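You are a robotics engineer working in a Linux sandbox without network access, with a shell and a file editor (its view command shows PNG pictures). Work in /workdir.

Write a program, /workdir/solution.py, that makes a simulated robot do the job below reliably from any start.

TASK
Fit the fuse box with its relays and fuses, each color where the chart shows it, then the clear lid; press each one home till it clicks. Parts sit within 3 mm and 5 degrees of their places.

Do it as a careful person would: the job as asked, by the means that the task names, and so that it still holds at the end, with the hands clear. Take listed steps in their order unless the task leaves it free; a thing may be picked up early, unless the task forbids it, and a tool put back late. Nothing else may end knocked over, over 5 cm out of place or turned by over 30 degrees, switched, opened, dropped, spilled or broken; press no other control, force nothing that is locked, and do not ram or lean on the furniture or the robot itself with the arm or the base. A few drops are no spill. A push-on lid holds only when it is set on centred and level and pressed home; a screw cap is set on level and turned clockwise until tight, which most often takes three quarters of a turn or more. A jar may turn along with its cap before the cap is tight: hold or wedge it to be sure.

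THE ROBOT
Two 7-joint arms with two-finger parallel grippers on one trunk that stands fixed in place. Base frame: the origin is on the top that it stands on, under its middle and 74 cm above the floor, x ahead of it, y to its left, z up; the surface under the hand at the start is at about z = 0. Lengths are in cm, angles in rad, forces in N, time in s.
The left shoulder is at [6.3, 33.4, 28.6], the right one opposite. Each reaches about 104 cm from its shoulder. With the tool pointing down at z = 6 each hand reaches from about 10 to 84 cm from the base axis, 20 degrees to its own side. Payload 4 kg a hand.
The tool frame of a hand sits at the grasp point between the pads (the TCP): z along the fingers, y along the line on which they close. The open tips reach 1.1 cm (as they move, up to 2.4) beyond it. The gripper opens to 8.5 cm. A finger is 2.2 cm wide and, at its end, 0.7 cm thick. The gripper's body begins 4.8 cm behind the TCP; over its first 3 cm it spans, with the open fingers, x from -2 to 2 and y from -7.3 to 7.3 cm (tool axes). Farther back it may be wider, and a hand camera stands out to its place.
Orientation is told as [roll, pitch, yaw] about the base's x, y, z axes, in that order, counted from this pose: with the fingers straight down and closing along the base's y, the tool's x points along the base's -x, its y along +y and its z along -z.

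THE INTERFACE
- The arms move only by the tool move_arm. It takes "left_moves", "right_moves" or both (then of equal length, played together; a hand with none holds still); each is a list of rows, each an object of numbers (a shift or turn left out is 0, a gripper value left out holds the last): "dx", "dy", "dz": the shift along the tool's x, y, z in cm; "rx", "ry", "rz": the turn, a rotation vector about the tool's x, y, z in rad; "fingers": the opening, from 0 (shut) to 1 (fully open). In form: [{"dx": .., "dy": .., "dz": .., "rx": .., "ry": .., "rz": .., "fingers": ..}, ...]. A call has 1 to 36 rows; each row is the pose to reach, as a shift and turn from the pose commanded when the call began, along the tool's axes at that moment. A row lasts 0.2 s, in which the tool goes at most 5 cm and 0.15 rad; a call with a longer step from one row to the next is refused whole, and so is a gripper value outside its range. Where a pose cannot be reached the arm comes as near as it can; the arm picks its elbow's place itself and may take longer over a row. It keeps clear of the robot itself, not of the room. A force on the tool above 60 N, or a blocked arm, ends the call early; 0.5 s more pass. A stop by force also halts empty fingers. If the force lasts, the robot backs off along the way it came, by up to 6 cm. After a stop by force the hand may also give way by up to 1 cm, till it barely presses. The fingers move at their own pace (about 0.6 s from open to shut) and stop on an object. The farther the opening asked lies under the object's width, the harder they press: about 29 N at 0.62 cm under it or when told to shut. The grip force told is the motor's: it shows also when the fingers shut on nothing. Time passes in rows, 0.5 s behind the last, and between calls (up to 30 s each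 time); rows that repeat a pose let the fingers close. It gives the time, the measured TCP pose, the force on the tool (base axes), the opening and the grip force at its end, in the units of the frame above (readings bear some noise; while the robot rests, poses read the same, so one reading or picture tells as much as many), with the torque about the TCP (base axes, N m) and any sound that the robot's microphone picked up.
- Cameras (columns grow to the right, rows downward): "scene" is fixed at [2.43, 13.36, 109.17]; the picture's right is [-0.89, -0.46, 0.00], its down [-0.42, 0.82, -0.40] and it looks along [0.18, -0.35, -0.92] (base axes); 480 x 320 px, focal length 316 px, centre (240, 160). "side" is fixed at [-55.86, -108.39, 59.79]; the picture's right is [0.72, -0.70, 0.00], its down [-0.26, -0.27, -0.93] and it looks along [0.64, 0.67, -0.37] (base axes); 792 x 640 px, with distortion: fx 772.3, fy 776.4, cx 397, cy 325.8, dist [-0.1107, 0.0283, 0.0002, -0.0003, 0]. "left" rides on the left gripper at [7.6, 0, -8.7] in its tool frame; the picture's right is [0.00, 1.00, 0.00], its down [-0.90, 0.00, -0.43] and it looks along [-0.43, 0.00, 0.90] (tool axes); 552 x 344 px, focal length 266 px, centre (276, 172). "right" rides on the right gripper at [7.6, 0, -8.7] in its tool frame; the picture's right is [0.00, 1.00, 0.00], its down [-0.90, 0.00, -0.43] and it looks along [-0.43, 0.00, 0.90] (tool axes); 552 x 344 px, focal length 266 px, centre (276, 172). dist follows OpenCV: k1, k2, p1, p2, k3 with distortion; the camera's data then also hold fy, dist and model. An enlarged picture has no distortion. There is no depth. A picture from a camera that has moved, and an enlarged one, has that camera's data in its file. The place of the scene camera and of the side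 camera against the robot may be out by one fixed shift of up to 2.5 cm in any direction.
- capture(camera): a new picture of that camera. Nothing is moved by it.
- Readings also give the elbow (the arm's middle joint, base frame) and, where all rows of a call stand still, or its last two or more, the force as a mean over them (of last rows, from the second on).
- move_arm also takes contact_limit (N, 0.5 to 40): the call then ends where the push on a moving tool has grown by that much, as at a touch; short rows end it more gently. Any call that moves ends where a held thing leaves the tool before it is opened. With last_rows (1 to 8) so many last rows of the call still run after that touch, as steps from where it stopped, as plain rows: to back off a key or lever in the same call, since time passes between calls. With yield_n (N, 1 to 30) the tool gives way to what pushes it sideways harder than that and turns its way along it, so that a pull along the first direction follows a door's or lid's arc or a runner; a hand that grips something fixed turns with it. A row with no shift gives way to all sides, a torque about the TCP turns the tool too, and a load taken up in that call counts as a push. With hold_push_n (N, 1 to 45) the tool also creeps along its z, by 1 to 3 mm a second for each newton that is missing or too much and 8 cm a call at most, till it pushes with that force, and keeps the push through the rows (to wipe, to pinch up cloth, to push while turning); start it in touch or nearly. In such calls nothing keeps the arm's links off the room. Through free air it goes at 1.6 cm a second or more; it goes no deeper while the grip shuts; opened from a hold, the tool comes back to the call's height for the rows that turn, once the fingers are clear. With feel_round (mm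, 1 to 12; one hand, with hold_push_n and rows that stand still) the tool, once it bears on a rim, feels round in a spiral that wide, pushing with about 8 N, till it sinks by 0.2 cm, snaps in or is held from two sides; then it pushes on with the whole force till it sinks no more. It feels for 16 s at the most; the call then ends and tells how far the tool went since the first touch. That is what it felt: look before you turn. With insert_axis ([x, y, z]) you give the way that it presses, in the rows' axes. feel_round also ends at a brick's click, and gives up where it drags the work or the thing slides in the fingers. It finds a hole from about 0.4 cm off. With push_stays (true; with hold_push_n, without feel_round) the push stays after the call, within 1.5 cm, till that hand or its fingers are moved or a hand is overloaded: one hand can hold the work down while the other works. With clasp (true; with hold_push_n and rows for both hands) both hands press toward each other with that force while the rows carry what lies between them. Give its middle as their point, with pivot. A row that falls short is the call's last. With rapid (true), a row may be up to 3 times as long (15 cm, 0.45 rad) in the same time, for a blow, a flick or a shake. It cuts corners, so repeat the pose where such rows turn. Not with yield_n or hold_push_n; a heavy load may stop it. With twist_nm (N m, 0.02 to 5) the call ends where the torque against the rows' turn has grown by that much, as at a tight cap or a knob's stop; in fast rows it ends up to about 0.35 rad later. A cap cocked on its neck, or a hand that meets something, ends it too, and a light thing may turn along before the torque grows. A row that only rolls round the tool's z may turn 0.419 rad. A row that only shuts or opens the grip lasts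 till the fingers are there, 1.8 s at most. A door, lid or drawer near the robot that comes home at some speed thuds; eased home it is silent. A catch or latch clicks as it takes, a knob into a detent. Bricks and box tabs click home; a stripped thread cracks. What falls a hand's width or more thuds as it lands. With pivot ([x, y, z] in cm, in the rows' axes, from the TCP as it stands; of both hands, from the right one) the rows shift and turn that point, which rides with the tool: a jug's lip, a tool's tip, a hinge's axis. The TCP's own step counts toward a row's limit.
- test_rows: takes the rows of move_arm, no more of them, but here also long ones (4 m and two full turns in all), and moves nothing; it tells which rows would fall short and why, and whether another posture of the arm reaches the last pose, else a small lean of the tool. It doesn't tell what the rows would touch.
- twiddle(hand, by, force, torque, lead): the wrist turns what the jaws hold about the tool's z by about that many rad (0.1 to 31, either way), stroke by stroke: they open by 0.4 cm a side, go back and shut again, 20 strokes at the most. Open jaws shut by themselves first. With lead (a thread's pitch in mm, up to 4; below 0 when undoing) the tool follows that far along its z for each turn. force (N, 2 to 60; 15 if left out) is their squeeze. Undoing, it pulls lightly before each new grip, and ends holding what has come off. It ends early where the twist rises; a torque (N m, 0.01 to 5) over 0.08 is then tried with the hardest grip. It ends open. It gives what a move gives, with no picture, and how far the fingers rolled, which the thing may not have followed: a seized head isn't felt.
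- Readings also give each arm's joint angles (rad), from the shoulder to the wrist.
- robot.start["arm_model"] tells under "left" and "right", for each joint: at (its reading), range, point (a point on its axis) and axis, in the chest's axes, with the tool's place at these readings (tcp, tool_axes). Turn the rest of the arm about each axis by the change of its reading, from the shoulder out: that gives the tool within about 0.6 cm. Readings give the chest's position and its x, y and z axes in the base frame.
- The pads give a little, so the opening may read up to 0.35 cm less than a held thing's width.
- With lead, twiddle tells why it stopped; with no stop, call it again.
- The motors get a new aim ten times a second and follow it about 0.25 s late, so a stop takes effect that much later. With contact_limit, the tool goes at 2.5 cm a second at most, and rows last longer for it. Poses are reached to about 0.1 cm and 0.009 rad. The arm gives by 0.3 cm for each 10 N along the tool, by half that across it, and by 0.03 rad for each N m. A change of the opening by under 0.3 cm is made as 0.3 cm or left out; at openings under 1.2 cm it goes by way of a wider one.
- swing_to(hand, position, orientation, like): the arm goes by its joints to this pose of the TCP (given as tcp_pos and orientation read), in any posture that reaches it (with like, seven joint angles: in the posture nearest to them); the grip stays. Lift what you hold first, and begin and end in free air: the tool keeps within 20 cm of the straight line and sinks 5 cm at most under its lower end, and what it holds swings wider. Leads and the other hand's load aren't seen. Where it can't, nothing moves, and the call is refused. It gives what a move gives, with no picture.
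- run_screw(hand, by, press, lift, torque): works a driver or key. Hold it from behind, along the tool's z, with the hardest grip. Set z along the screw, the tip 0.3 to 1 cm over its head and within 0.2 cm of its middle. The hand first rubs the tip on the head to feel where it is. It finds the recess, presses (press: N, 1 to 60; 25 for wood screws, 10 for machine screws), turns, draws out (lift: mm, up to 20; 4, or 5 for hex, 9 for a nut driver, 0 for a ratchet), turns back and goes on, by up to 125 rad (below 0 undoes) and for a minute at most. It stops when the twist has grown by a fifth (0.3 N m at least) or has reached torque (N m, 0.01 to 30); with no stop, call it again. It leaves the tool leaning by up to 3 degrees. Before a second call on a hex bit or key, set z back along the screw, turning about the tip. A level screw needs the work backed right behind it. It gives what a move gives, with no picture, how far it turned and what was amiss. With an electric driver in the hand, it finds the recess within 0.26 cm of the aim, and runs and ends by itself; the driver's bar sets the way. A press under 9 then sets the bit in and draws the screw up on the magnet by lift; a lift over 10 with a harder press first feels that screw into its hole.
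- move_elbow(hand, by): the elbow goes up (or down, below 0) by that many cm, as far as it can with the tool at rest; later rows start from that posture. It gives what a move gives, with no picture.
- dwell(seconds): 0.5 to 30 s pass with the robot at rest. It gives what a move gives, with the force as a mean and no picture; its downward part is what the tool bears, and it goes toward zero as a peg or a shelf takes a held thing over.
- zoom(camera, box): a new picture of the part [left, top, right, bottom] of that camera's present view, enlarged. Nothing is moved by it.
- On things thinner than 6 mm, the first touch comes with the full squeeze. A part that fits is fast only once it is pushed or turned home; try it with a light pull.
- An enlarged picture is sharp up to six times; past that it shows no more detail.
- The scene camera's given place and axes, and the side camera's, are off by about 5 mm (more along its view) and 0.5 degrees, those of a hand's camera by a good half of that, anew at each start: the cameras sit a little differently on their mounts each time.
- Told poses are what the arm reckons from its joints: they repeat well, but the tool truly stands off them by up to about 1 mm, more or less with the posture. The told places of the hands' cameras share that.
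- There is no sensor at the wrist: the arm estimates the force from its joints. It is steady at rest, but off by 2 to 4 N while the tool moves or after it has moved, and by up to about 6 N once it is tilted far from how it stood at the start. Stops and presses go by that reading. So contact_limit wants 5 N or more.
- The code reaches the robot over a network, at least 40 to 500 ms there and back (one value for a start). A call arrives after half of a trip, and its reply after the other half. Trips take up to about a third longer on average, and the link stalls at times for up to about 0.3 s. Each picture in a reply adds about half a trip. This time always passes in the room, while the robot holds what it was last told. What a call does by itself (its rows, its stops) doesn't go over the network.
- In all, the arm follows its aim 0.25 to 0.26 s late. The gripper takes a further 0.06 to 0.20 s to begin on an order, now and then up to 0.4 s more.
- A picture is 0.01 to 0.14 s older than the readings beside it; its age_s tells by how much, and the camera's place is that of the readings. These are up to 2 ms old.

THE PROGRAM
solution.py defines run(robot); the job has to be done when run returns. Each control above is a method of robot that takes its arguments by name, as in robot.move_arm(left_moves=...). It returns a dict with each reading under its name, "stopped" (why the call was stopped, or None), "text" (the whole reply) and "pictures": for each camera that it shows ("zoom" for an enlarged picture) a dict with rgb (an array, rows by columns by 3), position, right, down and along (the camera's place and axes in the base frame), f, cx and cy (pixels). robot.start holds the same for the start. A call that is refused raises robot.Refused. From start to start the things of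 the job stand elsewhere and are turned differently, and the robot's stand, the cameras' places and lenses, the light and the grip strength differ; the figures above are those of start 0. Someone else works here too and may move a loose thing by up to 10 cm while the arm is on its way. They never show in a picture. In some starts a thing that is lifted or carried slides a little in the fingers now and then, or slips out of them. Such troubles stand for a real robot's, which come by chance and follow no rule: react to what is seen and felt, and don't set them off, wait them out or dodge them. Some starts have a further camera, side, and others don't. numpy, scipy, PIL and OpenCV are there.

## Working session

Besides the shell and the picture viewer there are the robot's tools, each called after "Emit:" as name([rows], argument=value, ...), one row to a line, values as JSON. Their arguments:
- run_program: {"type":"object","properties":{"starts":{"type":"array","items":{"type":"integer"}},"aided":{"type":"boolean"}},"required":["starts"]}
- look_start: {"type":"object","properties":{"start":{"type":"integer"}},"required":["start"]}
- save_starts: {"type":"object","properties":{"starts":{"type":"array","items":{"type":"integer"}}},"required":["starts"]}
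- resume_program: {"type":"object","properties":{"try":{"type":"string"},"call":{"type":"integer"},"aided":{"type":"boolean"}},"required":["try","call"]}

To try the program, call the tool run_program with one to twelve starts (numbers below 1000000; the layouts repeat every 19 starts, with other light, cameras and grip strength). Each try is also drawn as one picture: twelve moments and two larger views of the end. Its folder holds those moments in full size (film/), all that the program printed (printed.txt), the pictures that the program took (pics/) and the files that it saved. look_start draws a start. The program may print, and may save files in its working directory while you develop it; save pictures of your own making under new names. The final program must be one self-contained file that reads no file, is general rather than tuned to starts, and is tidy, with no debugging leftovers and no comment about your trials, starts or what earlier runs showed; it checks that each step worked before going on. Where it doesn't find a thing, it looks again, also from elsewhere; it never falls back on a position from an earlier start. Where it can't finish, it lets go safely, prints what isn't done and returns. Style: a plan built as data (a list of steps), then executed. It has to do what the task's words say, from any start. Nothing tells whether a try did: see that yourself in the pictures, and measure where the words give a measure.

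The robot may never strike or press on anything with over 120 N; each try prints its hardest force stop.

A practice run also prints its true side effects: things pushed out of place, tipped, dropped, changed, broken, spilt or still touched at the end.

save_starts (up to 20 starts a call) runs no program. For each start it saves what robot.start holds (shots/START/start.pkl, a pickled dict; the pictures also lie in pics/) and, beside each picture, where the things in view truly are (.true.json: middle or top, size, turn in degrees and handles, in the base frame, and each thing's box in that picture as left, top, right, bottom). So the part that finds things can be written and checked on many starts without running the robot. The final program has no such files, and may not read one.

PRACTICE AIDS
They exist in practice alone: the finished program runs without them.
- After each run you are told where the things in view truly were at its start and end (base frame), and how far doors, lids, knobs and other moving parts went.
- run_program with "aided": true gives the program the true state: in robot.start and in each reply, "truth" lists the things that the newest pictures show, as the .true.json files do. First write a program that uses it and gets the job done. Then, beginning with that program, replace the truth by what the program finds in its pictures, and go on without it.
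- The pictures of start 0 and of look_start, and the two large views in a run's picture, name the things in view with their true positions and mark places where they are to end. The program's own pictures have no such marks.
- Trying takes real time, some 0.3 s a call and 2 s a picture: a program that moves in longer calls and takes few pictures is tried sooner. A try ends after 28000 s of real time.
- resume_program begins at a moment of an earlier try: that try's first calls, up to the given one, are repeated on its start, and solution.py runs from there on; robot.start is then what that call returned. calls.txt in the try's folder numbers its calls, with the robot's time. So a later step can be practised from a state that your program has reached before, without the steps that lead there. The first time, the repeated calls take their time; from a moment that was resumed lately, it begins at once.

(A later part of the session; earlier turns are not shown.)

```bash
cd /workdir; cat src/c_see.py; cat src/d_rig.py
```

```text
# ---------------------------------------------------------------------------- pictures

# Tints are (log red/green, log blue/green) against the bench, which is each picture's gray card.
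WOOD = np.array([0.11, -0.22])
VIVID = 0.42
HUES = {"red": -4, "pink": 23, "blue": 146, "green": -145, "yellow": -83, "orange": -54}


class Picture:
    """One picture, with its camera's corrected pose and its colours against the bench."""

    def __init__(self, shot, fix, bench=None):
        self.rgb = np.ascontiguousarray(shot["rgb"], np.uint8)
        axes = np.array([shot["right"], shot["down"], shot["along"]]).T
        self.told = pose(Rotation.from_matrix(axes).as_matrix(), shot["position"])
        self.frame = self.told @ fix
        self.focal, self.centre = shot["f"], np.array([shot["cx"], shot["cy"]]) - 0.5
        self.shape = self.rgb.shape[:2]
        self.hidden = np.zeros(self.shape, bool)
        logs = np.log(cv2.GaussianBlur(self.rgb.astype(np.float32), (0, 0), 0.8) + 1)
        tint = np.dstack([logs[..., 0] - logs[..., 1], logs[..., 2] - logs[..., 1]])
        self.bench = bench or (WOOD, np.log(130))
        before_robot = self.cover(spread(35, 30, 5) + (40, 0, 0))
        usable = (logs[..., 1] > 4.1) & (before_robot | (before_robot.mean() < 0.12))
        for width in (0.16, 0.09, 0.06):
            woody = usable & (np.linalg.norm(tint - self.bench[0], axis=2) < width)
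            if woody.mean() > 0.03:
                self.bench = np.median(tint[woody], 0), np.median(logs[..., 1][woody])
        self.tint, self.light = tint - self.bench[0], logs[..., 1] - self.bench[1]
        clipped = logs[..., 0] > np.log(248)
        self.tint[clipped, 0] = np.maximum(self.tint[clipped, 0], 0)
        self.off_wood = np.linalg.norm(self.tint, axis=2)
        self.vivid = np.linalg.norm(self.tint + WOOD, axis=2)
        self.hue = np.degrees(np.arctan2(self.tint[..., 1] + WOOD[1], self.tint[..., 0] + WOOD[0]))
        self.wood = (self.off_wood < 0.11) & (self.light > -1.0)
        self.plain = (self.tint @ unit(-WOOD) > 0.11 + 0.04 * clipped) & (self.vivid < 0.25)
        self.black, self.deck = self.light < -0.6, np.zeros(self.shape, bool)

    def mark_deck(self, box):
        """Note the pixels of the box's deck, which count as black however it shines."""
        self.deck = self.cover(carry(box, corners((*BOX_HALF, 0)) + (0, 0, DECK + 0.7)))
        seen = self.light[self.deck & self.plain & ~self.hidden]
        if len(seen):
            self.black |= self.deck & (self.light < min(np.percentile(seen, 25) + 0.3, -0.1))

    def hued(self, low, high, least=VIVID):
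        """The vivid pixels with a hue between two angles (degrees)."""
        return (self.vivid > least) & ((self.hue - low) % 360 < high - low)

    def project(self, points):
        """Pixels of points; those behind the camera land far outside."""
        local = (np.asarray(points, float) - self.frame[:3, 3]) @ self.frame[:3, :3]
        return self.centre + self.focal * local[..., :2] / np.maximum(local[..., 2:], 1e-3)

    def scale(self, point):
        """Pixels for each cm at a point."""
        return self.focal / max((point - self.frame[:3, 3]) @ self.frame[:3, 2], 1e-3)

    def onto(self, pixels, height, frame=None):
        """Where the sight lines of pixels meet a level plane."""
        frame = self.frame if frame is None else frame
        flat = (np.asarray(pixels, float) - self.centre) / self.focal
        sight = flat @ frame[:3, :2].T + frame[:3, 2]
        return frame[:3, 3] + sight * (height - frame[2, 3]) / np.minimum(sight[..., 2:], -1e-3)

    def sample(self, image, points):
        """The values of an image at points; zero outside the picture."""
        column, row = np.moveaxis(np.rint(np.clip(self.project(points), -9, 9999)).astype(int), -1, 0)
        inside = (column >= 0) & (column < self.shape[1]) & (row >= 0) & (row < self.shape[0])
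        return image[row * inside, column * inside] * inside

    def flatten(self, image, plane, half, scale):
        """An image as seen square on to a plane, with the plane's y along the rows."""
        x, y = np.meshgrid(*(np.arange(-round(h * scale), round(h * scale) + 1) / scale for h in half))
        pixels = self.project(carry(plane, np.dstack([x, y, 0 * x]))).astype(np.float32)
        return cv2.remap(image, pixels[..., 0], pixels[..., 1], cv2.INTER_LINEAR)

    def cover(self, points):
        """The pixels that the convex hull of points covers."""
        mask = np.zeros(self.shape, np.uint8)
        ahead = (points - self.frame[:3, 3]) @ self.frame[:3, 2] > 0.5
        if ahead.sum() > 2:
            pixels = np.clip(self.project(points[ahead]), -9999, 9999)
            cv2.fillConvexPoly(mask, cv2.convexHull(np.rint(pixels).astype(np.int32)), 1)
        return mask > 0

    def cover_blocks(self, blocks, margin=0.0):
        mask = np.zeros(self.shape, bool)
        for frame, half in blocks:
            mask |= self.cover(carry(frame, corners(np.add(half, margin))))
        return mask

    def cover_rods(self, rods):
        mask = np.zeros(self.shape, np.uint8)
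        for start, end, radius in rods:
            for point in np.linspace(start, end, int(np.linalg.norm(end - start) / radius * 2) + 2):
                size = radius * self.scale(point)
                if size < self.focal:
                    pixel = np.clip(self.project(point), -9999, 9999)
                    cv2.circle(mask, tuple(int(v) for v in pixel), int(size), 1, -1)
        return mask > 0


def spread(half_x, half_y, step, z=0.0):
    """Points over a rectangle."""
    x, y = np.meshgrid(*(np.linspace(-h, h, round(2 * h / step) + 1) for h in (half_x, half_y)))
    return np.column_stack([x.ravel(), y.ravel(), np.full(x.size, z)])


def rim(half_x, half_y, step, z=0.0):
    """Points round a rectangle."""
    points = spread(half_x, half_y, step, z)
    return points[(np.abs(points[:, :2]) > np.array([half_x, half_y]) - 1e-6).any(1)]


def search(picture, model, middle, reach, swing):
    """Slide a model, a list of (points, mask they should lie on), over the bench near a pose.

    Gives the best pose and its score: 1 if all fits, 0 if nothing is seen.
    """
    votes = [np.where(picture.hidden, 0, np.where(mask, 1.0, -1.0)) for _, mask in model]
    best, step, yaw_step = (*middle[:2, 3], heading(middle)), min(1.6, reach / 3), min(0.1, swing / 2)
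    while True:
        blur = np.clip(0.35 * step * picture.scale(np.array([*best[:2], 0])), 0.7, 6)
        maps = [cv2.GaussianBlur(image, (0, 0), blur) for image in votes]
        places = spread(reach, reach, step) + (*best[:2], 0)
        yaws = best[2] + np.linspace(-swing, swing, round(2 * swing / yaw_step) + 1)
        scores = np.array([np.mean([picture.sample(image, places[:, None] + carry(turn("z", yaw), points)).mean(1)
                                    for (points, _), image in zip(model, maps)], 0) for yaw in yaws])
        i, j = np.unravel_index(scores.argmax(), scores.shape)
        best = (*places[j, :2], yaws[i])
        if step < 0.2:
            return planar(*best), scores[i, j]
        reach, swing, step, yaw_step = 2 * step, 2 * yaw_step, step / 2, yaw_step / 2


def find_box(picture, middle, reach):
    """The box as a dark slab on wood; which long side is its front stays open."""
    dark = (picture.light < -0.4) & (picture.vivid < 0.2)
    plain = picture.vivid < 0.15
    model = [(rim(BOX_HALF[0] - 0.8, BOX_HALF[1] - 0.6, 2.5, DECK), dark),
             (spread(7, 4.5, 3.5, DECK), plain | dark),
             (rim(BOX_HALF[0] + 1, BOX_HALF[1] + 1, 2.5, DECK), ~dark),
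             (rim(BOX_HALF[0] + 4.5, BOX_HALF[1] + 4.5, 4, DECK), picture.wood)]
    return search(picture, model, middle, reach, np.pi / 2)


def chart_field(socket):
    """Points in a socket's coloured field on the chart, in the chart's frame."""
    half = (2.5, 1.75) if socket.kind is RELAY else (1.95, 1.45)
    return carry(CHART_FACE @ shift(socket.x * CHART_SCALE, CHART_ROWS[socket.y]), rim(*half, 0.9))


def find_chart(picture, middle, reach, swing):
    """The chart as vivid fields on a dark panel within a pale margin."""
    dark = (picture.light < -0.4) & (picture.vivid < 0.35)
    pale = (picture.light > -0.35) & (picture.vivid < 0.33)
    fields = np.vstack([chart_field(s)[::4] for s in SOCKETS if s.kind is FUSE])
    gaps = [(x, y, 0) for x in (-17.8, -16.5, -9.75, -3.25, 3.25, 9.75, 16.5, 17.8) for y in (-6.3, 0.7)]
    gaps += [(x, y, 0) for x in (-17.8, -8.6, 0, 8.6, 17.8) for y in (8, 10.5)]
    margin = np.vstack([rim(20, 11.9, 4) + (0, 0.1, 0), spread(18, 0, 4) + (0, -14, 0)])
    model = [(fields, picture.vivid > 0.35), (carry(CHART_FACE, gaps), dark),
             (carry(CHART_FACE, margin), pale)]
    return search(picture, model, middle, reach, swing)


def hue_name(hue):
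    return min(HUES, key=lambda name: abs(wrap(np.radians(hue - HUES[name]))))


def read_chart(picture, chart):
    """The colour that the chart shows for each socket; None where a field is not in view."""
    def median(image, points):
        return np.median(picture.sample(image, carry(chart, points)))

    margin = carry(CHART_FACE, rim(20, 14, 1))
    margin = margin[picture.sample(~picture.hidden & (picture.vivid < 0.33), carry(chart, margin))]
    colours = []
    for socket in SOCKETS:
        field = chart_field(socket)
        field = field[picture.sample(~picture.hidden, carry(chart, field))]
        if len(field) < 8 or len(margin) < 20:
            colours.append(None)
            continue
        tint = [median(picture.tint[..., i], field) - median(picture.tint[..., i], margin) for i in (0, 1)]
        light = median(picture.light, field) - median(picture.light, margin)
        if np.hypot(*tint) > 0.25:
            colour = hue_name(np.degrees(np.arctan2(tint[1], tint[0])))
        else:
            colour = "white" if light > -0.22 else "gray" if light > -0.85 else None
        colours.append(colour if KIND_OF.get(colour) is socket.kind else None)
    return colours


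# The white print on the deck: a word under each socket and a frame round each relay's.
MARKS = np.array([(s.x - 0.02, s.y - LABEL_DROP[s.kind]) for s in SOCKETS]
                 + [(s.x, s.y) for s in SOCKETS if s.kind is RELAY])


def find_marks(picture, box, slack):
    """The marks seen within slack of their places: index in MARKS -> (pixel, width)."""
    scale, half, deck = 50, np.array(BOX_HALF), box @ shift(z=DECK)
    flat = picture.flatten(picture.rgb.min(2).astype(np.float32), deck, half, scale)
    hidden = picture.flatten(np.float32(~picture.hidden), deck, half, scale) < 1
    ground = cv2.morphologyEx(flat, cv2.MORPH_OPEN, np.ones((55, 25)))
    ink = flat - ground
    white = (ink > 0.5 * cv2.dilate(ink, np.ones((21, 31)))) & (ink > 0.45 * ground + 12)
    joined = cv2.morphologyEx(np.uint8(white & ~hidden), cv2.MORPH_CLOSE, np.ones((1, 17)))
    marks = {}
    for left, top, width, height, _ in cv2.connectedComponentsWithStats(joined)[2][1:]:
        size = np.array([width, height]) / scale
        middle = (np.array([left, top]) - 0.5) / scale + size / 2 - half
        index = int(np.linalg.norm(MARKS - middle, axis=1).argmin())
        if index < len(SOCKETS):
            fits = abs(size[1] - LABEL_HEIGHT - 0.04) < 0.09 + slack / 6 and 1.4 < size[0] < 3.15
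        else:
            fits = (np.abs(size - OUTLINE - 0.15) < 0.12 + slack / 6).all()
        if fits and np.linalg.norm(MARKS[index] - middle) < slack:
            marks[index] = picture.project(carry(deck, (*middle, 0))), size[0]
    return marks


def fit_box(views, box, fix, box_doubt, camera_doubt):
    """The box's pose and the camera's fix that best explain (picture, marks) views.

    The doubts tell how far each may be off now.  Gives both, and the miss of each mark.
    """
    doubt = np.array([box_doubt] * 2 + [box_doubt / 15] + [camera_doubt] * 3 + [min(camera_doubt / 100, 0.005)] * 3)

    def unpack(values):
        return box @ planar(*(values * doubt)[:3]), fix @ nudge((values * doubt)[3:])

    def misses(values):
        new_box, new_fix = unpack(values)
        return np.vstack([picture.onto([pixel for pixel, _ in marks.values()], DECK, picture.told @ new_fix)[:, :2]
                          - carry(new_box, np.pad(MARKS[list(marks)], ((0, 0), (0, 1))))[:, :2]
                          for picture, marks in views if marks])

    values = np.zeros(9)
    for loss in ("linear", "soft_l1", "cauchy"):
        values = least_squares(lambda v: np.append(misses(v) / 0.04, v / 2), values, loss=loss).x
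    return (*unpack(values), np.linalg.norm(misses(values), axis=1))
# ---------------------------------------------------------------------------- the robot's controls

FULL_OPENING = 8.5


class Rig:
    """The robot's controls in terms of poses, with its last readings and its cameras' fixes."""

    def __init__(self, robot):
        self.robot, self.readings = robot, robot.start
        chest = pose(np.array(robot.start["chest axes"]).T, robot.start["chest position"])
        self.arms = {hand: Arm(robot.start["arm_model"][hand], chest) for hand in HANDS}
        self.aim = {hand: self.tool(hand) for hand in HANDS}
        self.fix = {camera: np.eye(4) for camera in (*HANDS, "scene")}
        self.bench = {}
        self.clicked = False

    def tool(self, hand):
        rotation = Rotation.from_euler("xyz", self.readings[hand + "_orientation"]).as_matrix()
        return pose(rotation, self.readings[hand + "_tcp_pos"]) @ DOWN

    def joints(self, hand):
        return np.array(self.readings[hand + "_joint angles"])

    def opening(self, hand):
        return self.readings[hand + "_width"]

    def call(self, control, **arguments):
        try:
            reply = getattr(self.robot, control)(**arguments)
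        except self.robot.Refused as refusal:
            raise Trouble(f"{control} was refused: {refusal}") from None
        if "left_tcp_pos" in reply:
            self.readings = reply
        self.clicked |= any(sound in str(reply.get("heard")) for sound in ("click", "snap"))
        return reply

    def shoot(self, camera, point=None, radius=None, wide=None):
        """A picture: the whole view, or enlarged to a radius round a point of the wide picture."""
        if point is None:
            shot = self.call("capture", camera=camera)["pictures"][camera]
        else:
            size = np.array(wide.shape[::-1], float)
            half = size / 2 * np.clip(2 * radius * wide.scale(point) / size[1], 1 / 6, 1)
            middle = np.clip(wide.project(point), half, size - half)
            box = [float(v) for v in np.append(middle - half, middle + half)]
            shot = self.call("zoom", camera=camera, box=box)["pictures"]["zoom"]
        picture = Picture(shot, self.fix[camera], self.bench.get(camera))
        self.bench[camera] = picture.bench
        return picture

    def swing(self, hand, joints):
        """Go straight by the joints, in pieces that keep the tool near a straight line and are not refused."""
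        line = np.linspace(self.joints(hand), joints, 13)
        tools = self.arms[hand].forward(line)[0]
        path, reply = tools[:, :3, 3], None
        stray = np.linalg.norm(path - np.linspace(path[0], path[-1], len(path)), axis=1).max()
        if stray < 12 and path[:, 2].min() > min(path[0, 2], path[-1, 2]) - 3:
            orientation = Rotation.from_matrix((tools[-1] @ DOWN)[:3, :3]).as_euler("xyz")
            with suppress(Trouble):
                reply = self.call("swing_to", hand=hand, position=path[-1].tolist(),
                                  orientation=orientation.tolist(), like=line[-1].tolist())
        if reply:
            self.aim[hand] = self.tool(hand) if reply["stopped"] else tools[-1]
            self.check(hand, tools[-1], reply)
        elif np.abs(line[-1] - line[0]).max() < 0.3:
            self.glide(hand, tools[4::4])
        else:
            self.swing(hand, line[6])
            self.swing(hand, joints)

    def play(self, hand, path, step=2.0, opening=None, **feel):
        """Send the rows that lead along straight lines through the poses of path."""
        rows, start, last = [], self.aim[hand], np.zeros(6)
        for target in path:
            move = difference(start, target)
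            count = max(np.linalg.norm(move[:3] - last[:3]) / step, np.linalg.norm(move[3:] - last[3:]) / 0.1)
            rows += list(np.linspace(last, move, int(count) + 2)[1:])
            last = move
        if len(rows) > 36:
            return self.play(hand, path, step * 1.2, opening, **feel)
        rows = [dict(zip(("dx", "dy", "dz", "rx", "ry", "rz"), map(float, row))) for row in rows]
        if opening is not None:
            rows = [dict(row, fingers=float(np.clip(opening / FULL_OPENING, 0, 1))) for row in rows]
        reply = self.call("move_arm", **{hand + "_moves": rows}, **feel)
        self.aim[hand] = self.tool(hand) if reply["stopped"] or "out of reach" in reply["text"] else path[-1]
        return reply

    def glide(self, hand, path, step=2.0, opening=None, **feel):
        """Go through the poses of path, or with a contact limit up to a touch."""
        reply = self.play(hand, path, step, opening, **feel)
        if not (feel and "force on the tool changed" in (reply["stopped"] or "")):
            self.check(hand, path[-1], reply)

    def lower(self, hand, tool, step, force, slack=0.25):
        """Go toward a pose below till something is touched; gives how far above it the tool then is.

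        A touch more than slack above the pose counts only if it comes again at that height.
        """
        for _ in range(4):
            before = self.tool(hand)[2, 3]
            self.glide(hand, [tool], step, contact_limit=force)
            height = self.tool(hand)[2, 3]
            if height < tool[2, 3] + slack or height > before - 0.12:
                break
        return height - tool[2, 3]

    def feel_in(self, hand, force):
        """Feel round from where the held thing touches till it sinks in, and push it on."""
        self.call("move_arm", **{hand + "_moves": [{"dz": 0.0}] * 2}, hold_push_n=force, feel_round=5)
        self.aim[hand] = self.tool(hand)

    def push(self, hand, force):
        """Push along the fingers with up to a force, and ease off again."""
        start = self.tool(hand)
        if not self.play(hand, [self.aim[hand] @ shift(z=1 + force / 25)], 0.1, contact_limit=force)["stopped"]:
            self.play(hand, [start @ shift(z=difference(start, self.tool(hand))[2])])

    def check(self, hand, target, reply):
        """Make sure that a move has arrived; what is left of an earlier push only sets the aim right."""
        miss = difference(target, self.tool(hand))
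        off = max(np.linalg.norm(miss[:3]) / 0.4, np.linalg.norm(miss[3:]) / 0.025)
        free = np.linalg.norm(reply[hand + "_contact_force"]) < 8
        if free and off > 1:
            self.aim[hand] = self.tool(hand)
        if reply["stopped"] or off > (3.5 if free and "out of reach" not in reply["text"] else 1.2):
            raise Trouble(f"the {hand} hand did not get there: {reply['stopped'] or 'it fell short'}")

    def grip(self, hand, opening):
        """Move the fingers alone; gives the opening at which they stand."""
        self.call("move_arm", **{hand + "_moves": [{"fingers": float(np.clip(opening / FULL_OPENING, 0, 1))}] * 2})
        return self.opening(hand)
```

```bash
cd /workdir; cat src/c_tparts.py
```

```text
# ---------------------------------------------------------------------------- parts in pictures

ON_WIDE_SIDE = turn("x", np.pi / 2)
ON_NARROW_SIDE = turn("x", np.pi / 2) @ turn("z", np.pi / 2)
ON_HEAD = turn("x", np.pi)
PINS = np.array([(x, y, -RELAY.half[2] - RELAY.pins / 2) for x in (-0.85, 0.85) for y in (-0.65, 0.65)])
PIN_HALF = (0.32, 0.04, RELAY.pins / 2)
ROUNDING = 0.02
HUE_RANGES = {"red": (-25, 50), "blue": (110, 175), "green": (-175, -120), "yellow": (-100, -73), "orange": (-71, -30)}
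PALEST = {"red": 0.32, "blue": 0.2, "green": 0.25}
BRASS = (-82, -59)


def resting(kind, attitude):
    """The pose of a thing that rests at the origin in an attitude."""
    extent = np.abs(attitude[2, :3]) @ kind.half
    return shift(z=extent + kind.pins * (attitude[2, 2] > 0.9)) @ attitude


def leaning(frame):
    return np.abs(frame[2, :3]).max() < 0.999


def grow(mask, pixels):
    """A mask widened, or narrowed if pixels is below zero."""
    size = 2 * max(1, int(round(abs(pixels)))) + 1
    change = cv2.dilate if pixels > 0 else cv2.erode
    return change(np.uint8(mask), cv2.getStructuringElement(cv2.MORPH_ELLIPSE, (size, size))) > 0


def family(colour):
    """Red and pink, and gray and white, are found alike and told apart afterwards."""
    return {"pink": "red", "white": "gray"}.get(colour, colour)


def colour_mask(picture, colour, glare=False):
    """The pixels that look like a thing of a colour's family; with glare, the paler ones as well."""
    colour = family(colour)
    if colour in HUE_RANGES:
        return picture.hued(*HUE_RANGES[colour], PALEST.get(colour, VIVID) if glare else VIVID) & ~picture.hidden
    return picture.plain & (picture.black == (colour == "black")) & ~picture.hidden


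def shade(picture, colour, face, scale):
    """Which of two like colours the pixels of an upward face have; gray is darker than lit wood near it."""
    if family(colour) == "red":
        return "pink" if np.median(picture.hue[face]) > 6 else "red"
    if family(colour) == "gray":
        away = cv2.distanceTransform(np.uint8(~face), cv2.DIST_L2, 3) / scale
        ground = picture.light[(away < 4) & picture.wood & ~picture.hidden]
        light = np.median(picture.light[face]) - (np.percentile(ground, 90) if len(ground) > 20 else 0)
        return "white" if light > 0.07 else "gray"
    return colour


def face_colour(picture, colour, frame):
    """The colour of a resting thing's upward face; None if it is not of the colour's family."""
    half = np.array(KIND_OF[colour].half)
    tops = carry(frame, corners(half))
    face = picture.cover(tops[tops[:, 2] > frame[2, 3]])
    scale = picture.scale(frame[:3, 3])
    face = grow(face, -0.15 * scale) & ~picture.hidden
    own = face & colour_mask(picture, colour, True)
    if own.sum() <= (0.55 if family(colour) == "gray" else 0.4) * face.sum():
        return None
    return shade(picture, colour, own, scale)


# A blob: its colour, where it lies and points, whether it is seen well enough to go by, and on plain wood.
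Sighting = namedtuple("Sighting", "colour point yaw sound alone")
# For the blob of each kind: its least area, and the least and greatest half width.
BLOB_SIZES = {FUSE: (1.2, 0.35, 1.6), RELAY: (3.5, 0.8, 2.3), LID: (4.5, 0.45, 1.2)}


def sightings(picture, colour, covered, raised):
    """The blobs with the colour and size of a part or the lid's handle.

    covered marks the pixels to pass over, raised those where a thing would lie as high as the deck.
    """
    border = grow(np.pad(np.zeros(picture.shape), 1, constant_values=1), 2)[1:-1, 1:-1]
    found, cut = [], border | grow(picture.hidden | covered, 2)
    mask = grow(grow(colour_mask(picture, colour) & ~covered, -1), 1)
    depth = cv2.distanceTransform(np.uint8(mask), cv2.DIST_L2, 5)
    count, labels, stats, middles = cv2.connectedComponentsWithStats(np.uint8(mask))
    kind = KIND_OF[colour]
    least, thinnest, thickest = BLOB_SIZES[kind]
    for i in range(1, count):
        high = raised[int(middles[i, 1]), int(middles[i, 0])]
        height = DECK * high + (kind.pins + 1.4 if kind is LID else 1.2 * kind.half[1])
        place = picture.onto(middles[i], height)
        scale = picture.scale(place)
        if not least < stats[i, cv2.CC_STAT_AREA] / scale ** 2 < 22 or np.linalg.norm(place) > 115:
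            continue
        blob = labels == i
        thickness = depth[blob].max() / scale
        if not thinnest < thickness < thickest or (high and scale < 5):
            continue
        whole, inside = not cut[blob].any(), not border[blob].any()
        blob &= grow(depth > 0.6 * thickness * scale, 0.8 * thickness * scale)
        around = grow(blob, 1.4 * scale) & ~grow(blob, 0.8 * scale)
        points = picture.onto(np.argwhere(blob)[:, ::-1], height)
        sizes, axes = np.linalg.eigh(np.cov(points[:, :2].T))
        length, woody = np.sqrt(12 * sizes[1]), (picture.off_wood[around] < 0.16).mean()
        if kind is LID:
            fits = sound = 5.4 < length < 7.8 and not cut[blob].any() and woody > 0.7
        else:
            fits = length < 5.5 and mask[around].mean() < 0.25 and (high or woody > 0.3)
            sound = whole or (inside and (high or colour != "gray"))
        if fits:
            yaw = np.arctan2(axes[1, 1], axes[0, 1])
            found.append(Sighting(shade(picture, colour, blob, scale), points.mean(0), yaw, sound, whole and woody > 0.85))
    return found


class Edges:
    """The edges in a picture, to which the edges of a block are fitted."""

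    MIDDLES = np.array([p for p in itertools.product((-1, 0, 1), repeat=3) if np.count_nonzero(p) == 2])
    ENDS = MIDDLES[:, None] + np.array([[-1], [1]]) * (MIDDLES == 0)[:, None]

    def __init__(self, picture, point):
        self.picture, self.scale = picture, picture.scale(point)
        values = np.dstack([picture.light, 2 * picture.tint]).astype(np.float32)
        values = cv2.GaussianBlur(values, (0, 0), 0.015 * self.scale)
        slopes = (np.gradient(values, axis=1) + 1j * np.gradient(values, axis=0)) * self.scale
        doubled = (slopes ** 2).sum(2)
        size = int(0.06 * self.scale) * 2 + 3
        doubled /= cv2.dilate(np.abs(doubled), np.ones((size, size))) + 0.6 ** 2
        doubled[grow(picture.hidden, 0.05 * self.scale)] = 0
        self.sharp, self.blurred = np.dstack([doubled.real, doubled.imag]).astype(np.float32), {}

    def score(self, frames, half, blur):
        """For each pose of a block, the share of its visible edges that lie on the picture's."""
        if blur not in self.blurred:
            self.blurred[blur] = cv2.GaussianBlur(self.sharp, (0, 0), blur * self.scale) * np.hypot(1, blur / 0.03)
        rotations, positions = frames[:, :3, :3], frames[:, None, :3, 3]
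        eye = (self.picture.frame[:3, 3] - positions) @ rotations
        visible = (eye * self.MIDDLES > half).any(2)
        ends = (self.ENDS * np.subtract(half, ROUNDING)).reshape(-1, 3) @ rotations.transpose(0, 2, 1) + positions
        ends = self.picture.project(ends).reshape(-1, 2, 2).astype(np.float32)
        line = ends[:, 1] - ends[:, 0]
        pixels = ends[:, :1] + np.linspace(0.1, 0.9, 10, dtype=np.float32)[:, None] * line[:, None]
        seen = cv2.remap(self.blurred[blur], pixels.reshape(len(frames), -1, 2), None, cv2.INTER_LINEAR)
        seen = seen.reshape(-1, 10, 2).mean(1) @ (1, 1j)
        line = line @ (1, 1j)
        along = -(seen * np.exp(-2j * np.angle(line))).real.reshape(visible.shape)
        lengths = np.abs(line).reshape(visible.shape) * visible
        return (along * lengths).sum(1) / lengths.sum(1)

    def best(self, frames, half, blur):
        scores = self.score(frames, half, blur)
        return frames[scores.argmax()], scores.max()

    def refine(self, frame, half, axes):
        """Shift a block across the third of some axes and turn it about that one till it fits best."""
        for step in (0.12, 0.06, 0.03, 0.012):
            moves = np.linalg.inv(axes) @ pose(position=frame[:3, 3])
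            centre = axes @ pose(position=moves[:3, 3])
            steps = np.arange(-3, 4) * step
            frames = centre @ planar_grid(steps, steps / max(half)) @ np.linalg.inv(centre) @ frame
            frame, score = self.best(frames, half, max(step / 2, 0.02))
        return frame, score


def planar_grid(offsets, yaws):
    """Poses for all offsets along x and y with all yaws."""
    x, y, yaw = (values.ravel() for values in np.meshgrid(offsets, offsets, yaws))
    frames = np.tile(np.eye(4), (len(x), 1, 1))
    frames[:, :3, :3], frames[:, 0, 3], frames[:, 1, 3] = spin(UP, yaw), x, y
    return frames


def blob_middle(picture, colour, point, reach):
    """The middle pixel of the blob of a colour that is nearest a point, if one is within reach."""
    scale = picture.scale(point)
    mask = grow(colour_mask(picture, colour, True), -0.15 * scale)
    _, _, stats, middles = cv2.connectedComponentsWithStats(np.uint8(mask))
    middles = middles[1:][stats[1:, cv2.CC_STAT_AREA] > 0.6 * scale ** 2]
    gaps = np.linalg.norm(middles - picture.project(point), axis=1) / scale
    return middles[gaps.argmin()] if (gaps < reach).any() else None


def pin_evidence(picture, frame):
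    """How well a relay's pins explain the brass round it, from 0 to 1."""
    body = picture.cover_blocks([(frame, RELAY.half)], 0.08)
    pins = picture.cover_blocks([(frame @ shift(*pin), PIN_HALF) for pin in PINS], 0.03)
    near = picture.cover_blocks([(frame, RELAY.half)], RELAY.pins + 0.2) & ~picture.hidden
    brass = picture.hued(*BRASS) & near
    scale = picture.scale(frame[:3, 3])
    brass = grow(grow(brass, -0.06 * scale), 0.06 * scale)
    wrong = (brass & ~pins & ~body).sum() + (pins & ~body & near & ~brass).sum()
    return 1 - wrong / (wrong + (brass & pins).sum() + 0.4 * scale ** 2)


def evidence(picture, colour, frame):
    """What speaks for a pose besides its edges: a relay's pins, or that a fuse's colour ends with it."""
    kind = KIND_OF[colour]
    if kind is FUSE:
        inner, outer = (picture.cover_blocks([(frame, kind.half)], margin) for margin in (0.12, 0.35))
        return -0.6 * (colour_mask(picture, colour) & outer & ~inner).sum() / max((outer & ~inner).sum(), 1)
    return 0.4 * pin_evidence(picture, frame) if kind is RELAY else 0.0


def printed(picture, frame, end):
    """Whether one end (1 or -1) of a fuse bears its number; None if that end is not in view."""
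    face = frame @ shift(z=end * FUSE.half[2])
    facing = end * unit(picture.frame[:3, 3] - face[:3, 3]) @ face[:3, 2]
    points = carry(face, spread(0.55, 0.38, 0.03))
    if facing < 0.3 or not picture.sample(~picture.hidden, points).all():
        return None
    brightness = picture.sample(cv2.GaussianBlur(np.log(picture.rgb.sum(2) + 9.0), (0, 0), 0.8), points)
    slopes = np.column_stack([points - points.mean(0), np.ones(len(points))])
    return bool((brightness - slopes @ np.linalg.lstsq(slopes, brightness, rcond=1e-6)[0]).std() > 0.07)


def measure(picture, colour, point, ground, known=None):
    """The pose of a thing that rests near a point, how well it fits, and whether its top end is certain.

    A pose that is known from earlier pictures is preferred as long as it fits about as well.
    """
    kind, middle = KIND_OF[colour], blob_middle(picture, colour, point, 2.5)
    if middle is None:
        middle = picture.project(point + 0.4 * UP)
    edges = Edges(picture, point)
    grid = planar_grid(np.linspace(-0.8, 0.8, 9), np.linspace(0, np.pi, 32 if kind is LID else 24, endpoint=False))
    attitudes = [(np.eye(4), 0.0), (ON_WIDE_SIDE, 0.0), (ON_NARROW_SIDE, 0.03), (ON_HEAD, 0.03)]
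    choices = []
    for attitude, doubt in attitudes[:{LID: 1, FUSE: 3, RELAY: 4}[kind]]:
        rest = shift(z=ground) @ resting(kind, attitude)
        frames = shift(*picture.onto(middle, rest[2, 3] + 0.4)[:2]) @ grid @ rest
        scores = edges.score(frames, kind.half, 0.12)
        for _ in range(3):
            start = frames[scores.argmax()]
            scores[np.abs(frames[:, :2] - start[:2]).max((1, 2)) < 0.45] = -1
            frame, fit = edges.refine(start, kind.half, np.eye(4))
            for twin in (frame, pose(turn("z", np.pi)[:3, :3] @ frame[:3, :3], frame[:3, 3])):
                choices.append((fit - doubt + evidence(picture, colour, twin), fit, twin))
    if known is not None:
        frame, fit = edges.refine(known, kind.half, picture.frame if leaning(known) else np.eye(4))
        choices.append((fit + 0.06 + 0.15 * leaning(known) + evidence(picture, colour, frame), fit, frame))
    best, fit, frame = max(choices, key=lambda choice: choice[0])
    if kind is FUSE:
        top, bottom = printed(picture, frame, 1), printed(picture, frame, -1)
        if top is False or bottom:
            frame = frame @ turn("y", np.pi)
        return frame, fit, top is not None or bottom is not None
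    rivals = [score for score, _, other in choices if other[:3, 2] @ frame[:3, 2] < 0.8]
    return frame, fit, max(rivals, default=-1) < best - 0.08


def levelled(frame):
    """The nearest pose in which one of the axes is upright."""
    up, rotation = np.abs(frame[2, :3]).argmax(), frame[:3, :3] * [[1], [1], [0]]
    rotation[:, up] = np.sign(frame[2, up]) * UP
    left, _, right = np.linalg.svd(rotation)
    return pose(left @ right, frame[:3, 3])


def measure_freely(pictures, colour, point, taken, rng):
    """The pose of a thing that lies anyhow over a point, from pictures of several sides, and how well it fits.

    taken lists the blocks where it cannot be.  A level pose is preferred to a leaning one.
    """
    kind, half = KIND_OF[colour], np.array(KIND_OF[colour].half)
    views = [Edges(picture, point) for picture in pictures]
    masks = [cv2.GaussianBlur(colour_mask(view.picture, colour, True) + 0.5 * view.picture.hidden, (0, 0), 0.1 * view.scale)
             for view in views]

    def filled(points):
        gaps = np.min([block_distance(points.mean(1), block) for block in taken], 0)
        return np.mean([picture.sample(mask, points).mean(1) for picture, mask in zip(pictures, masks)], 0) - (gaps < 0.1)

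    def rate(frames, blur):
        fits = np.mean([view.score(frames, half, blur) for view in views], 0)
        return fits + 0.5 * filled(corners(0.75 * half) @ frames[:, :3, :3].transpose(0, 2, 1) + frames[:, None, :3, 3]), fits

    places = np.vstack([spread(3, 3, 0.25, z) for z in np.arange(0.5, 8 + kind.pins, 0.25)]) + point * (1, 1, 0)
    votes = filled(places[:, None] + unit(Edges.MIDDLES) * half.mean()) - 0.02 * np.linalg.norm((places - point)[:, :2], axis=1)
    frames = np.array([pose(rotation, start) for start in (places[votes.argmax()], point)
                       for rotation in Rotation.from_quat(rng.normal(size=(100, 4))).as_matrix()])
    for step in (0.25, 0.2, 0.15, 0.12, 0.09, 0.06, 0.04, 0.02):
        moves = np.array([np.eye(4)] + [nudge(six) for six in rng.normal(0, 0.55 * step, (2500 // len(frames), 6))])
        tries = frames[:, None] @ moves
        scores = rate(tries.reshape(-1, 4, 4), 0.6 * step + 0.01)[0].reshape(len(frames), -1)
        best = np.argsort(-scores.max(1))[:int(0.6 * len(frames)) + 1]
        frames = tries[best, scores[best].argmax(1)]
    free = [frames[0] @ turn("x", quarter * np.pi / 2) for quarter in range(0, 4, 1 if kind is RELAY else 2)]
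    choices = [(frame, 0.12) for frame in free] + [(levelled(frame), 0.05) for frame in free]
    choices += [(measure(picture, colour, point * (1, 1, 0) + (ground + 1) * UP, ground)[0], 0.0)
                for picture in pictures for ground in (0, DECK)]
    scores, fits = rate(np.array([frame for frame, _ in choices]), 0.05)
    scores += [np.mean([evidence(picture, colour, frame) for picture in pictures]) - doubt for frame, doubt in choices]
    return choices[scores.argmax()][0], fits[scores.argmax()]
```

```bash
cd /workdir; cat src/e_place.py
```

```text
# ---------------------------------------------------------------------------- the workplace

STAND_OFF = 7.5
WORK_SPAN = 61


@dataclass(eq=False)
class Thing:
    """A loose part or the lid.  Until it is measured, only its rough place is known.

    sought: it was found while its colour was missing; dubious: a close look did not show it.
    """

    colour: str
    frame: np.ndarray
    measured: bool = False
    looks: list = field(default_factory=list)
    moves: int = 0
    mishaps: int = 0
    sought: bool = False
    dubious: bool = False

    def __str__(self):
        return "lid" if self.kind is LID else f"{self.colour} {self.kind.name}"

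    @property
    def kind(self):
        return KIND_OF[self.colour]

    @property
    def position(self):
        return self.frame[:3, 3]

    @property
    def upright(self):
        return self.measured and self.frame[2, 2] > 0.9

    @property
    def bottom(self):
        return self.frame[2, 3] - np.abs(self.frame[2, :3]) @ self.kind.half - self.kind.pins * self.upright

    def blocks(self):
        half, pins = self.kind.half, self.kind.pins
        if self.kind is LID:
            return [(self.frame, half), (self.frame @ shift(z=-half[2] - pins / 2), (*LID_HALF, pins / 2))]
        if self.measured:
            return [(self.frame @ shift(z=-pins / 2), (half[0], half[1], half[2] + pins / 2))]
        width = half[2] + pins / 2 + 0.3
        return [(shift(*self.frame[:3, 3]), (width, width, half[1] + 0.2))]


# What a hand holds: the thing, the grasp, and the opening at which the fingers stopped.
Load = namedtuple("Load", "hand thing grasp opening")


def load_balls(kind, held):
    """Balls that cover a thing held at a pose in the tool frame."""
    half, bottom = np.array(kind.half) - 0.4, 0.4 - kind.half[2] - kind.pins
    if kind is LID:
        points = np.vstack([rim(*LID_HALF, 2.5, z) for z in (bottom, -1.3)] + [spread(7, 4, 3.5, -1.3)])
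    else:
        points = np.vstack([corners(half), corners(half)[::2] * (1, 1, 0) + (0, 0, bottom)])
    return np.column_stack([carry(held, points), np.full(len(points), 0.5)])


class Workplace:
    """What is known to stand where, and the moves through free air between it."""

    def __init__(self, rig):
        self.rig, self.rng = rig, np.random.default_rng(0)
        self.box = self.chart = None
        self.doubt = 3.5
        self.loose, self.fitted, self.load = [], {}, None
        self.familiar = {hand: [] for hand in HANDS}
        self.bound_for, self.shunned = None, []
        self.fence_in(turn("z", np.pi / 2), 0)

    def fence_in(self, frame, span):
        """Fence the arms in along a frame's x, where walls may stand: to a span, or what they take up at the start."""
        arms, inverse = self.rig.arms.values(), np.linalg.inv(frame)
        balls = [arm.balls(arm.home, hand_balls(FULL_OPENING)) for arm in arms]
        along = carry(inverse, np.vstack([centres[0] for centres, _ in balls] + [arm.shoulder for arm in arms]))[:, 0]
        radii = np.concatenate([radii for _, radii in balls] + [(20, 20)])
        self.fence = [(frame @ shift(x=side * (max(span, (side * along + radii).max()) + 50)), (50, 200, 200))
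                      for side in (-1, 1)]
        self.rest = {hand: self.rest_posture(arm) for hand, arm in self.rig.arms.items()}

    def rest_posture(self, arm):
        """Folded up over its own socket and turned outward as far as the fence allows."""
        outward = np.sign(arm.shoulder[1])
        postures = np.array([(angle * outward, -0.25, 0, 1.85, 0, np.pi - 1.6, 1.5 * outward)
                             for angle in (0.9, 0.7, 0.5, 0.3)]) * arm.signs
        return postures[(Space(arm, [], self.fence, [], hand_balls(5)).clearance(postures) > 2.3).argmax()]

    def box_blocks(self):
        if self.box is None:
            return []
        blocks = [(self.box @ shift(z=DECK / 2), np.array([BOX_HALF[0] + 0.15, BOX_HALF[1] + 0.15, DECK / 2])),
                  (self.box @ shift(z=0.6), np.array([13.2, 1.8, 0.65]))]
        return [(frame, half + self.doubt) for frame, half in blocks]

    def chart_blocks(self):
        if self.chart is None:
            return []
        return [(self.chart @ CHART_FACE @ shift(y=-1, z=-7), np.array([21.3, 16.3, 7.3]) + self.doubt)]

    def fitted_blocks(self, colour=None):
        """The fitted things; with a colour, only those that look like it."""
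        return [block for thing in self.fitted.values() for block in thing.blocks()
                if colour is None or family(thing.colour) == family(colour)]

    def lid_blocks(self):
        return [block for thing in self.loose if thing.kind is LID for block in thing.blocks()]

    def blocks(self, without=None):
        """All that stands on the bench, as (pose, half sizes)."""
        return (self.fence + MAST_BLOCKS + self.box_blocks() + self.chart_blocks() + self.fitted_blocks()
                + [block for thing in self.loose if thing is not without for block in thing.blocks()])

    def on_box(self, point, margin=0.0):
        return (np.abs(carry(np.linalg.inv(self.box), point)[:2]) < np.add(BOX_HALF, margin)).all()

    def strays(self):
        """The loose things that lie on the box."""
        return [thing for thing in self.loose if self.on_box(thing.position) and thing.position[2] > DECK]

    def in_work_area(self, point, wide=False):
        """Whether a point lies between the robot's footing and the chart's back."""
        return point[0] > (-13 if wide else -4) and carry(np.linalg.inv(self.chart), point)[1] < 12

    def free_spots(self, room, without):
        """Spots on the bench between robot, box and chart with so much room, and the room each has."""
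        anchors = np.vstack([[arm.shoulder for arm in self.rig.arms.values()], np.zeros(3),
                             carry(self.box, corners((22, 14, 0))), carry(self.chart, corners((21, 9, 0)))])
        hull = cv2.convexHull(np.float32(anchors[:, :2]))
        spots = spread(51, 60, 3) + (51, 0, 0)
        spots = spots[[cv2.pointPolygonTest(hull, (x, y), True) > 1 for x, y, _ in spots]]
        rods = MAST_RODS + [arm.rods(self.rest[hand])[0] for hand, arm in self.rig.arms.items()]
        gaps = np.min([block_distance(spots + UP, block) for block in self.blocks(without) + self.unseen_blocks()]
                      + [rod_distance(spots + UP, *rod) - 7 for rod in rods], 0)
        return spots[gaps > room], gaps[gaps > room]

    def unseen_blocks(self):
        """Where the hands keep high because what stands there is not known."""
        if self.chart is None:
            return [(shift(), (200, 200, 27.5))]
        line = max([0] + [carry(np.linalg.inv(self.chart), t.frame[:3, 3])[1] for t in self.loose])
        return [(self.chart @ shift(y=line + 64), (150, 50, 12)), (self.chart @ shift(y=line + 74), (150, 50, 32))]

    def other_rods(self, hand, resting=True):
        other = HANDS[1 - HANDS.index(hand)]
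        return MAST_RODS + self.rig.arms[other].rods(self.rest[other] if resting else self.rig.joints(other))

    def space(self, hand, opening=None, load=None, without=None, resting=True):
        """An arm's free space with an opening and a load (kind, held); with the present ones if none is given."""
        if opening is None:
            opening = self.rig.opening(hand)
            if self.load and self.load.hand == hand:
                load = self.load.thing.kind, self.load.grasp.held
        balls = hand_balls(opening)
        if load is not None:
            balls = np.vstack([balls, load_balls(*load)])
        return Space(self.rig.arms[hand], self.other_rods(hand, resting), self.blocks(without),
                     self.unseen_blocks(), balls)

    def travel(self, hand, joints):
        """Take an arm to a posture, the other arm resting; tells whether a way was found."""
        self.park(HANDS[1 - HANDS.index(hand)])
        self.bound_for = hand, joints
        return self.follow_route(hand, joints, self.space(hand))

    def route(self, hand, start, goal, space):
        """The postures on a way between two others, or None; they are kept as hints for later ways."""
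        route = space.route(start, goal, np.array(self.familiar[hand] + [self.rest[hand]]), self.rng)
        if route is not None:
            self.familiar[hand] = (self.familiar[hand] + [start, *route[:-1]])[-20:]
        return route

    def follow_route(self, hand, joints, space):
        route = self.route(hand, self.rig.joints(hand), joints, space)
        for posture in [] if route is None else route:
            before = self.rig.joints(hand)
            if np.abs(posture - before).max() > 0.004:
                try:
                    self.rig.swing(hand, posture)
                except Trouble:
                    self.rig.swing(hand, before)
                    raise
        return route is not None

    def park(self, hand):
        arm, joints = self.rig.arms[hand], self.rig.joints(hand)
        if np.abs(arm.forward(joints)[1] - arm.forward(self.rest[hand])[1]).max() > 3:
            if not self.follow_route(hand, self.rest[hand], self.space(hand, resting=False)):
                raise Trouble(f"the {hand} arm finds no way to its rest")

    def effort(self, hand, joints):
        """A measure of the way from the present posture, counting a change of arms."""
        other = HANDS[1 - HANDS.index(hand)]
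        way = np.abs(joints - self.rig.joints(hand)) * (1, 1, 0.7, 1, 0.7, 0.7, 0.5)
        change = np.abs(self.rest[other] - self.rig.joints(other))[:4].max()
        return 0.5 * (way.max(1) + change) + self.aversion(hand, joints)

    def shun(self):
        """Mark the posture last gone to as one that led to trouble, so that the next try differs."""
        if self.bound_for:
            self.shunned, self.bound_for = self.shunned[-11:] + [self.bound_for], None

    def aversion(self, hand, joints):
        return sum(2.5 * np.clip(2 - np.abs(joints - posture).max(1) / 0.35, 0, 1)
                   for other, posture in self.shunned if other == hand)

    def trouble_spots(self):
        return [self.rig.arms[hand].forward(posture)[0][0] @ (0, 0, STAND_OFF, 1) for hand, posture in self.shunned]

    def reach(self, targets, costs, hands=HANDS):
        """Take the hand that does it most easily to one of some poses; gives that hand."""
        choices = []
        for hand in hands:
            index, joints, strain = self.rig.arms[hand].postures(targets, (0.0, -0.6, 0.6))
            total = costs[index] + strain + self.effort(hand, joints)
            order = np.argsort(total)[:400]
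            if len(order):
                order = order[self.space(hand).clearance(joints[order]) > 1.5]
            choices += [(total[i], hand, joints[i]) for i in order[:6]]
        for _, hand, joints in sorted(choices, key=lambda choice: choice[0]):
            if self.travel(hand, joints):
                return hand
        raise Trouble("no hand gets to where it should look from")

    def view(self, point, distance, cost, size=0.0, hands=HANDS, without=None):
        """Aim a hand camera at a point; cost rates the unit vectors from the point to the camera."""
        sights = [turn("z", azimuth) @ turn("y", tilt) for tilt in np.arange(0.05, 1.2, 0.2)
                  for azimuth in np.arange(0, 2 * np.pi, np.pi / (8 if tilt > 0.1 else 1))]
        outward = np.array([sight[:3, 2] for sight in sights])
        starts = point + rim(size, size, size or 1)
        eyes = point + distance * outward
        lines = starts[:, None, None] + np.linspace(0.04, 0.8, 30)[:, None] * (eyes[:, None] - starts[:, None, None])
        gaps = [block_distance(lines, block) for block in self.blocks(without)]
        gaps += [rod_distance(lines, *rod) for rod in MAST_RODS + [self.rig.arms[h].rods(self.rest[h])[0] for h in HANDS]]
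        costs = cost(outward) + 8 * (np.min(gaps, 0).min(2) < 0).mean(0)
        best = np.argsort(costs)[:45]
        rolls = np.arange(0, 2 * np.pi, np.pi / 6)
        mounts = np.array([shift(z=distance) @ DOWN @ turn("z", roll) @ turn("x", -0.12) @ np.linalg.inv(CAMERA)
                           for roll in rolls])
        targets = np.concatenate([shift(*point) @ sights[i] @ mounts for i in best])
        return self.reach(targets, np.repeat(costs[best], len(rolls)), hands)

    def photo(self, camera, point=None, radius=None, wide=None):
        """A picture in which the pixels that the robot itself covers are marked hidden."""
        picture = self.rig.shoot(camera, point, radius, wide)
        rods = list(MAST_RODS)
        for hand, arm in self.rig.arms.items():
            rods += arm.rods(self.rig.joints(hand))[:3 if hand == camera else 5]
        picture.hidden = picture.cover_rods(rods) | picture.cover_blocks(MAST_BLOCKS)
        if camera in HANDS:
            for points in finger_hulls(self.rig.opening(camera)):
                picture.hidden |= picture.cover(carry(self.rig.tool(camera), points))
        if self.load:
            hand, thing, grasp, _ = self.load
            picture.hidden |= picture.cover_blocks(Thing(thing.colour, self.rig.tool(hand) @ grasp.held, True).blocks(), 0.3)
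        if self.box is not None:
            picture.mark_deck(self.box)
        return picture
```

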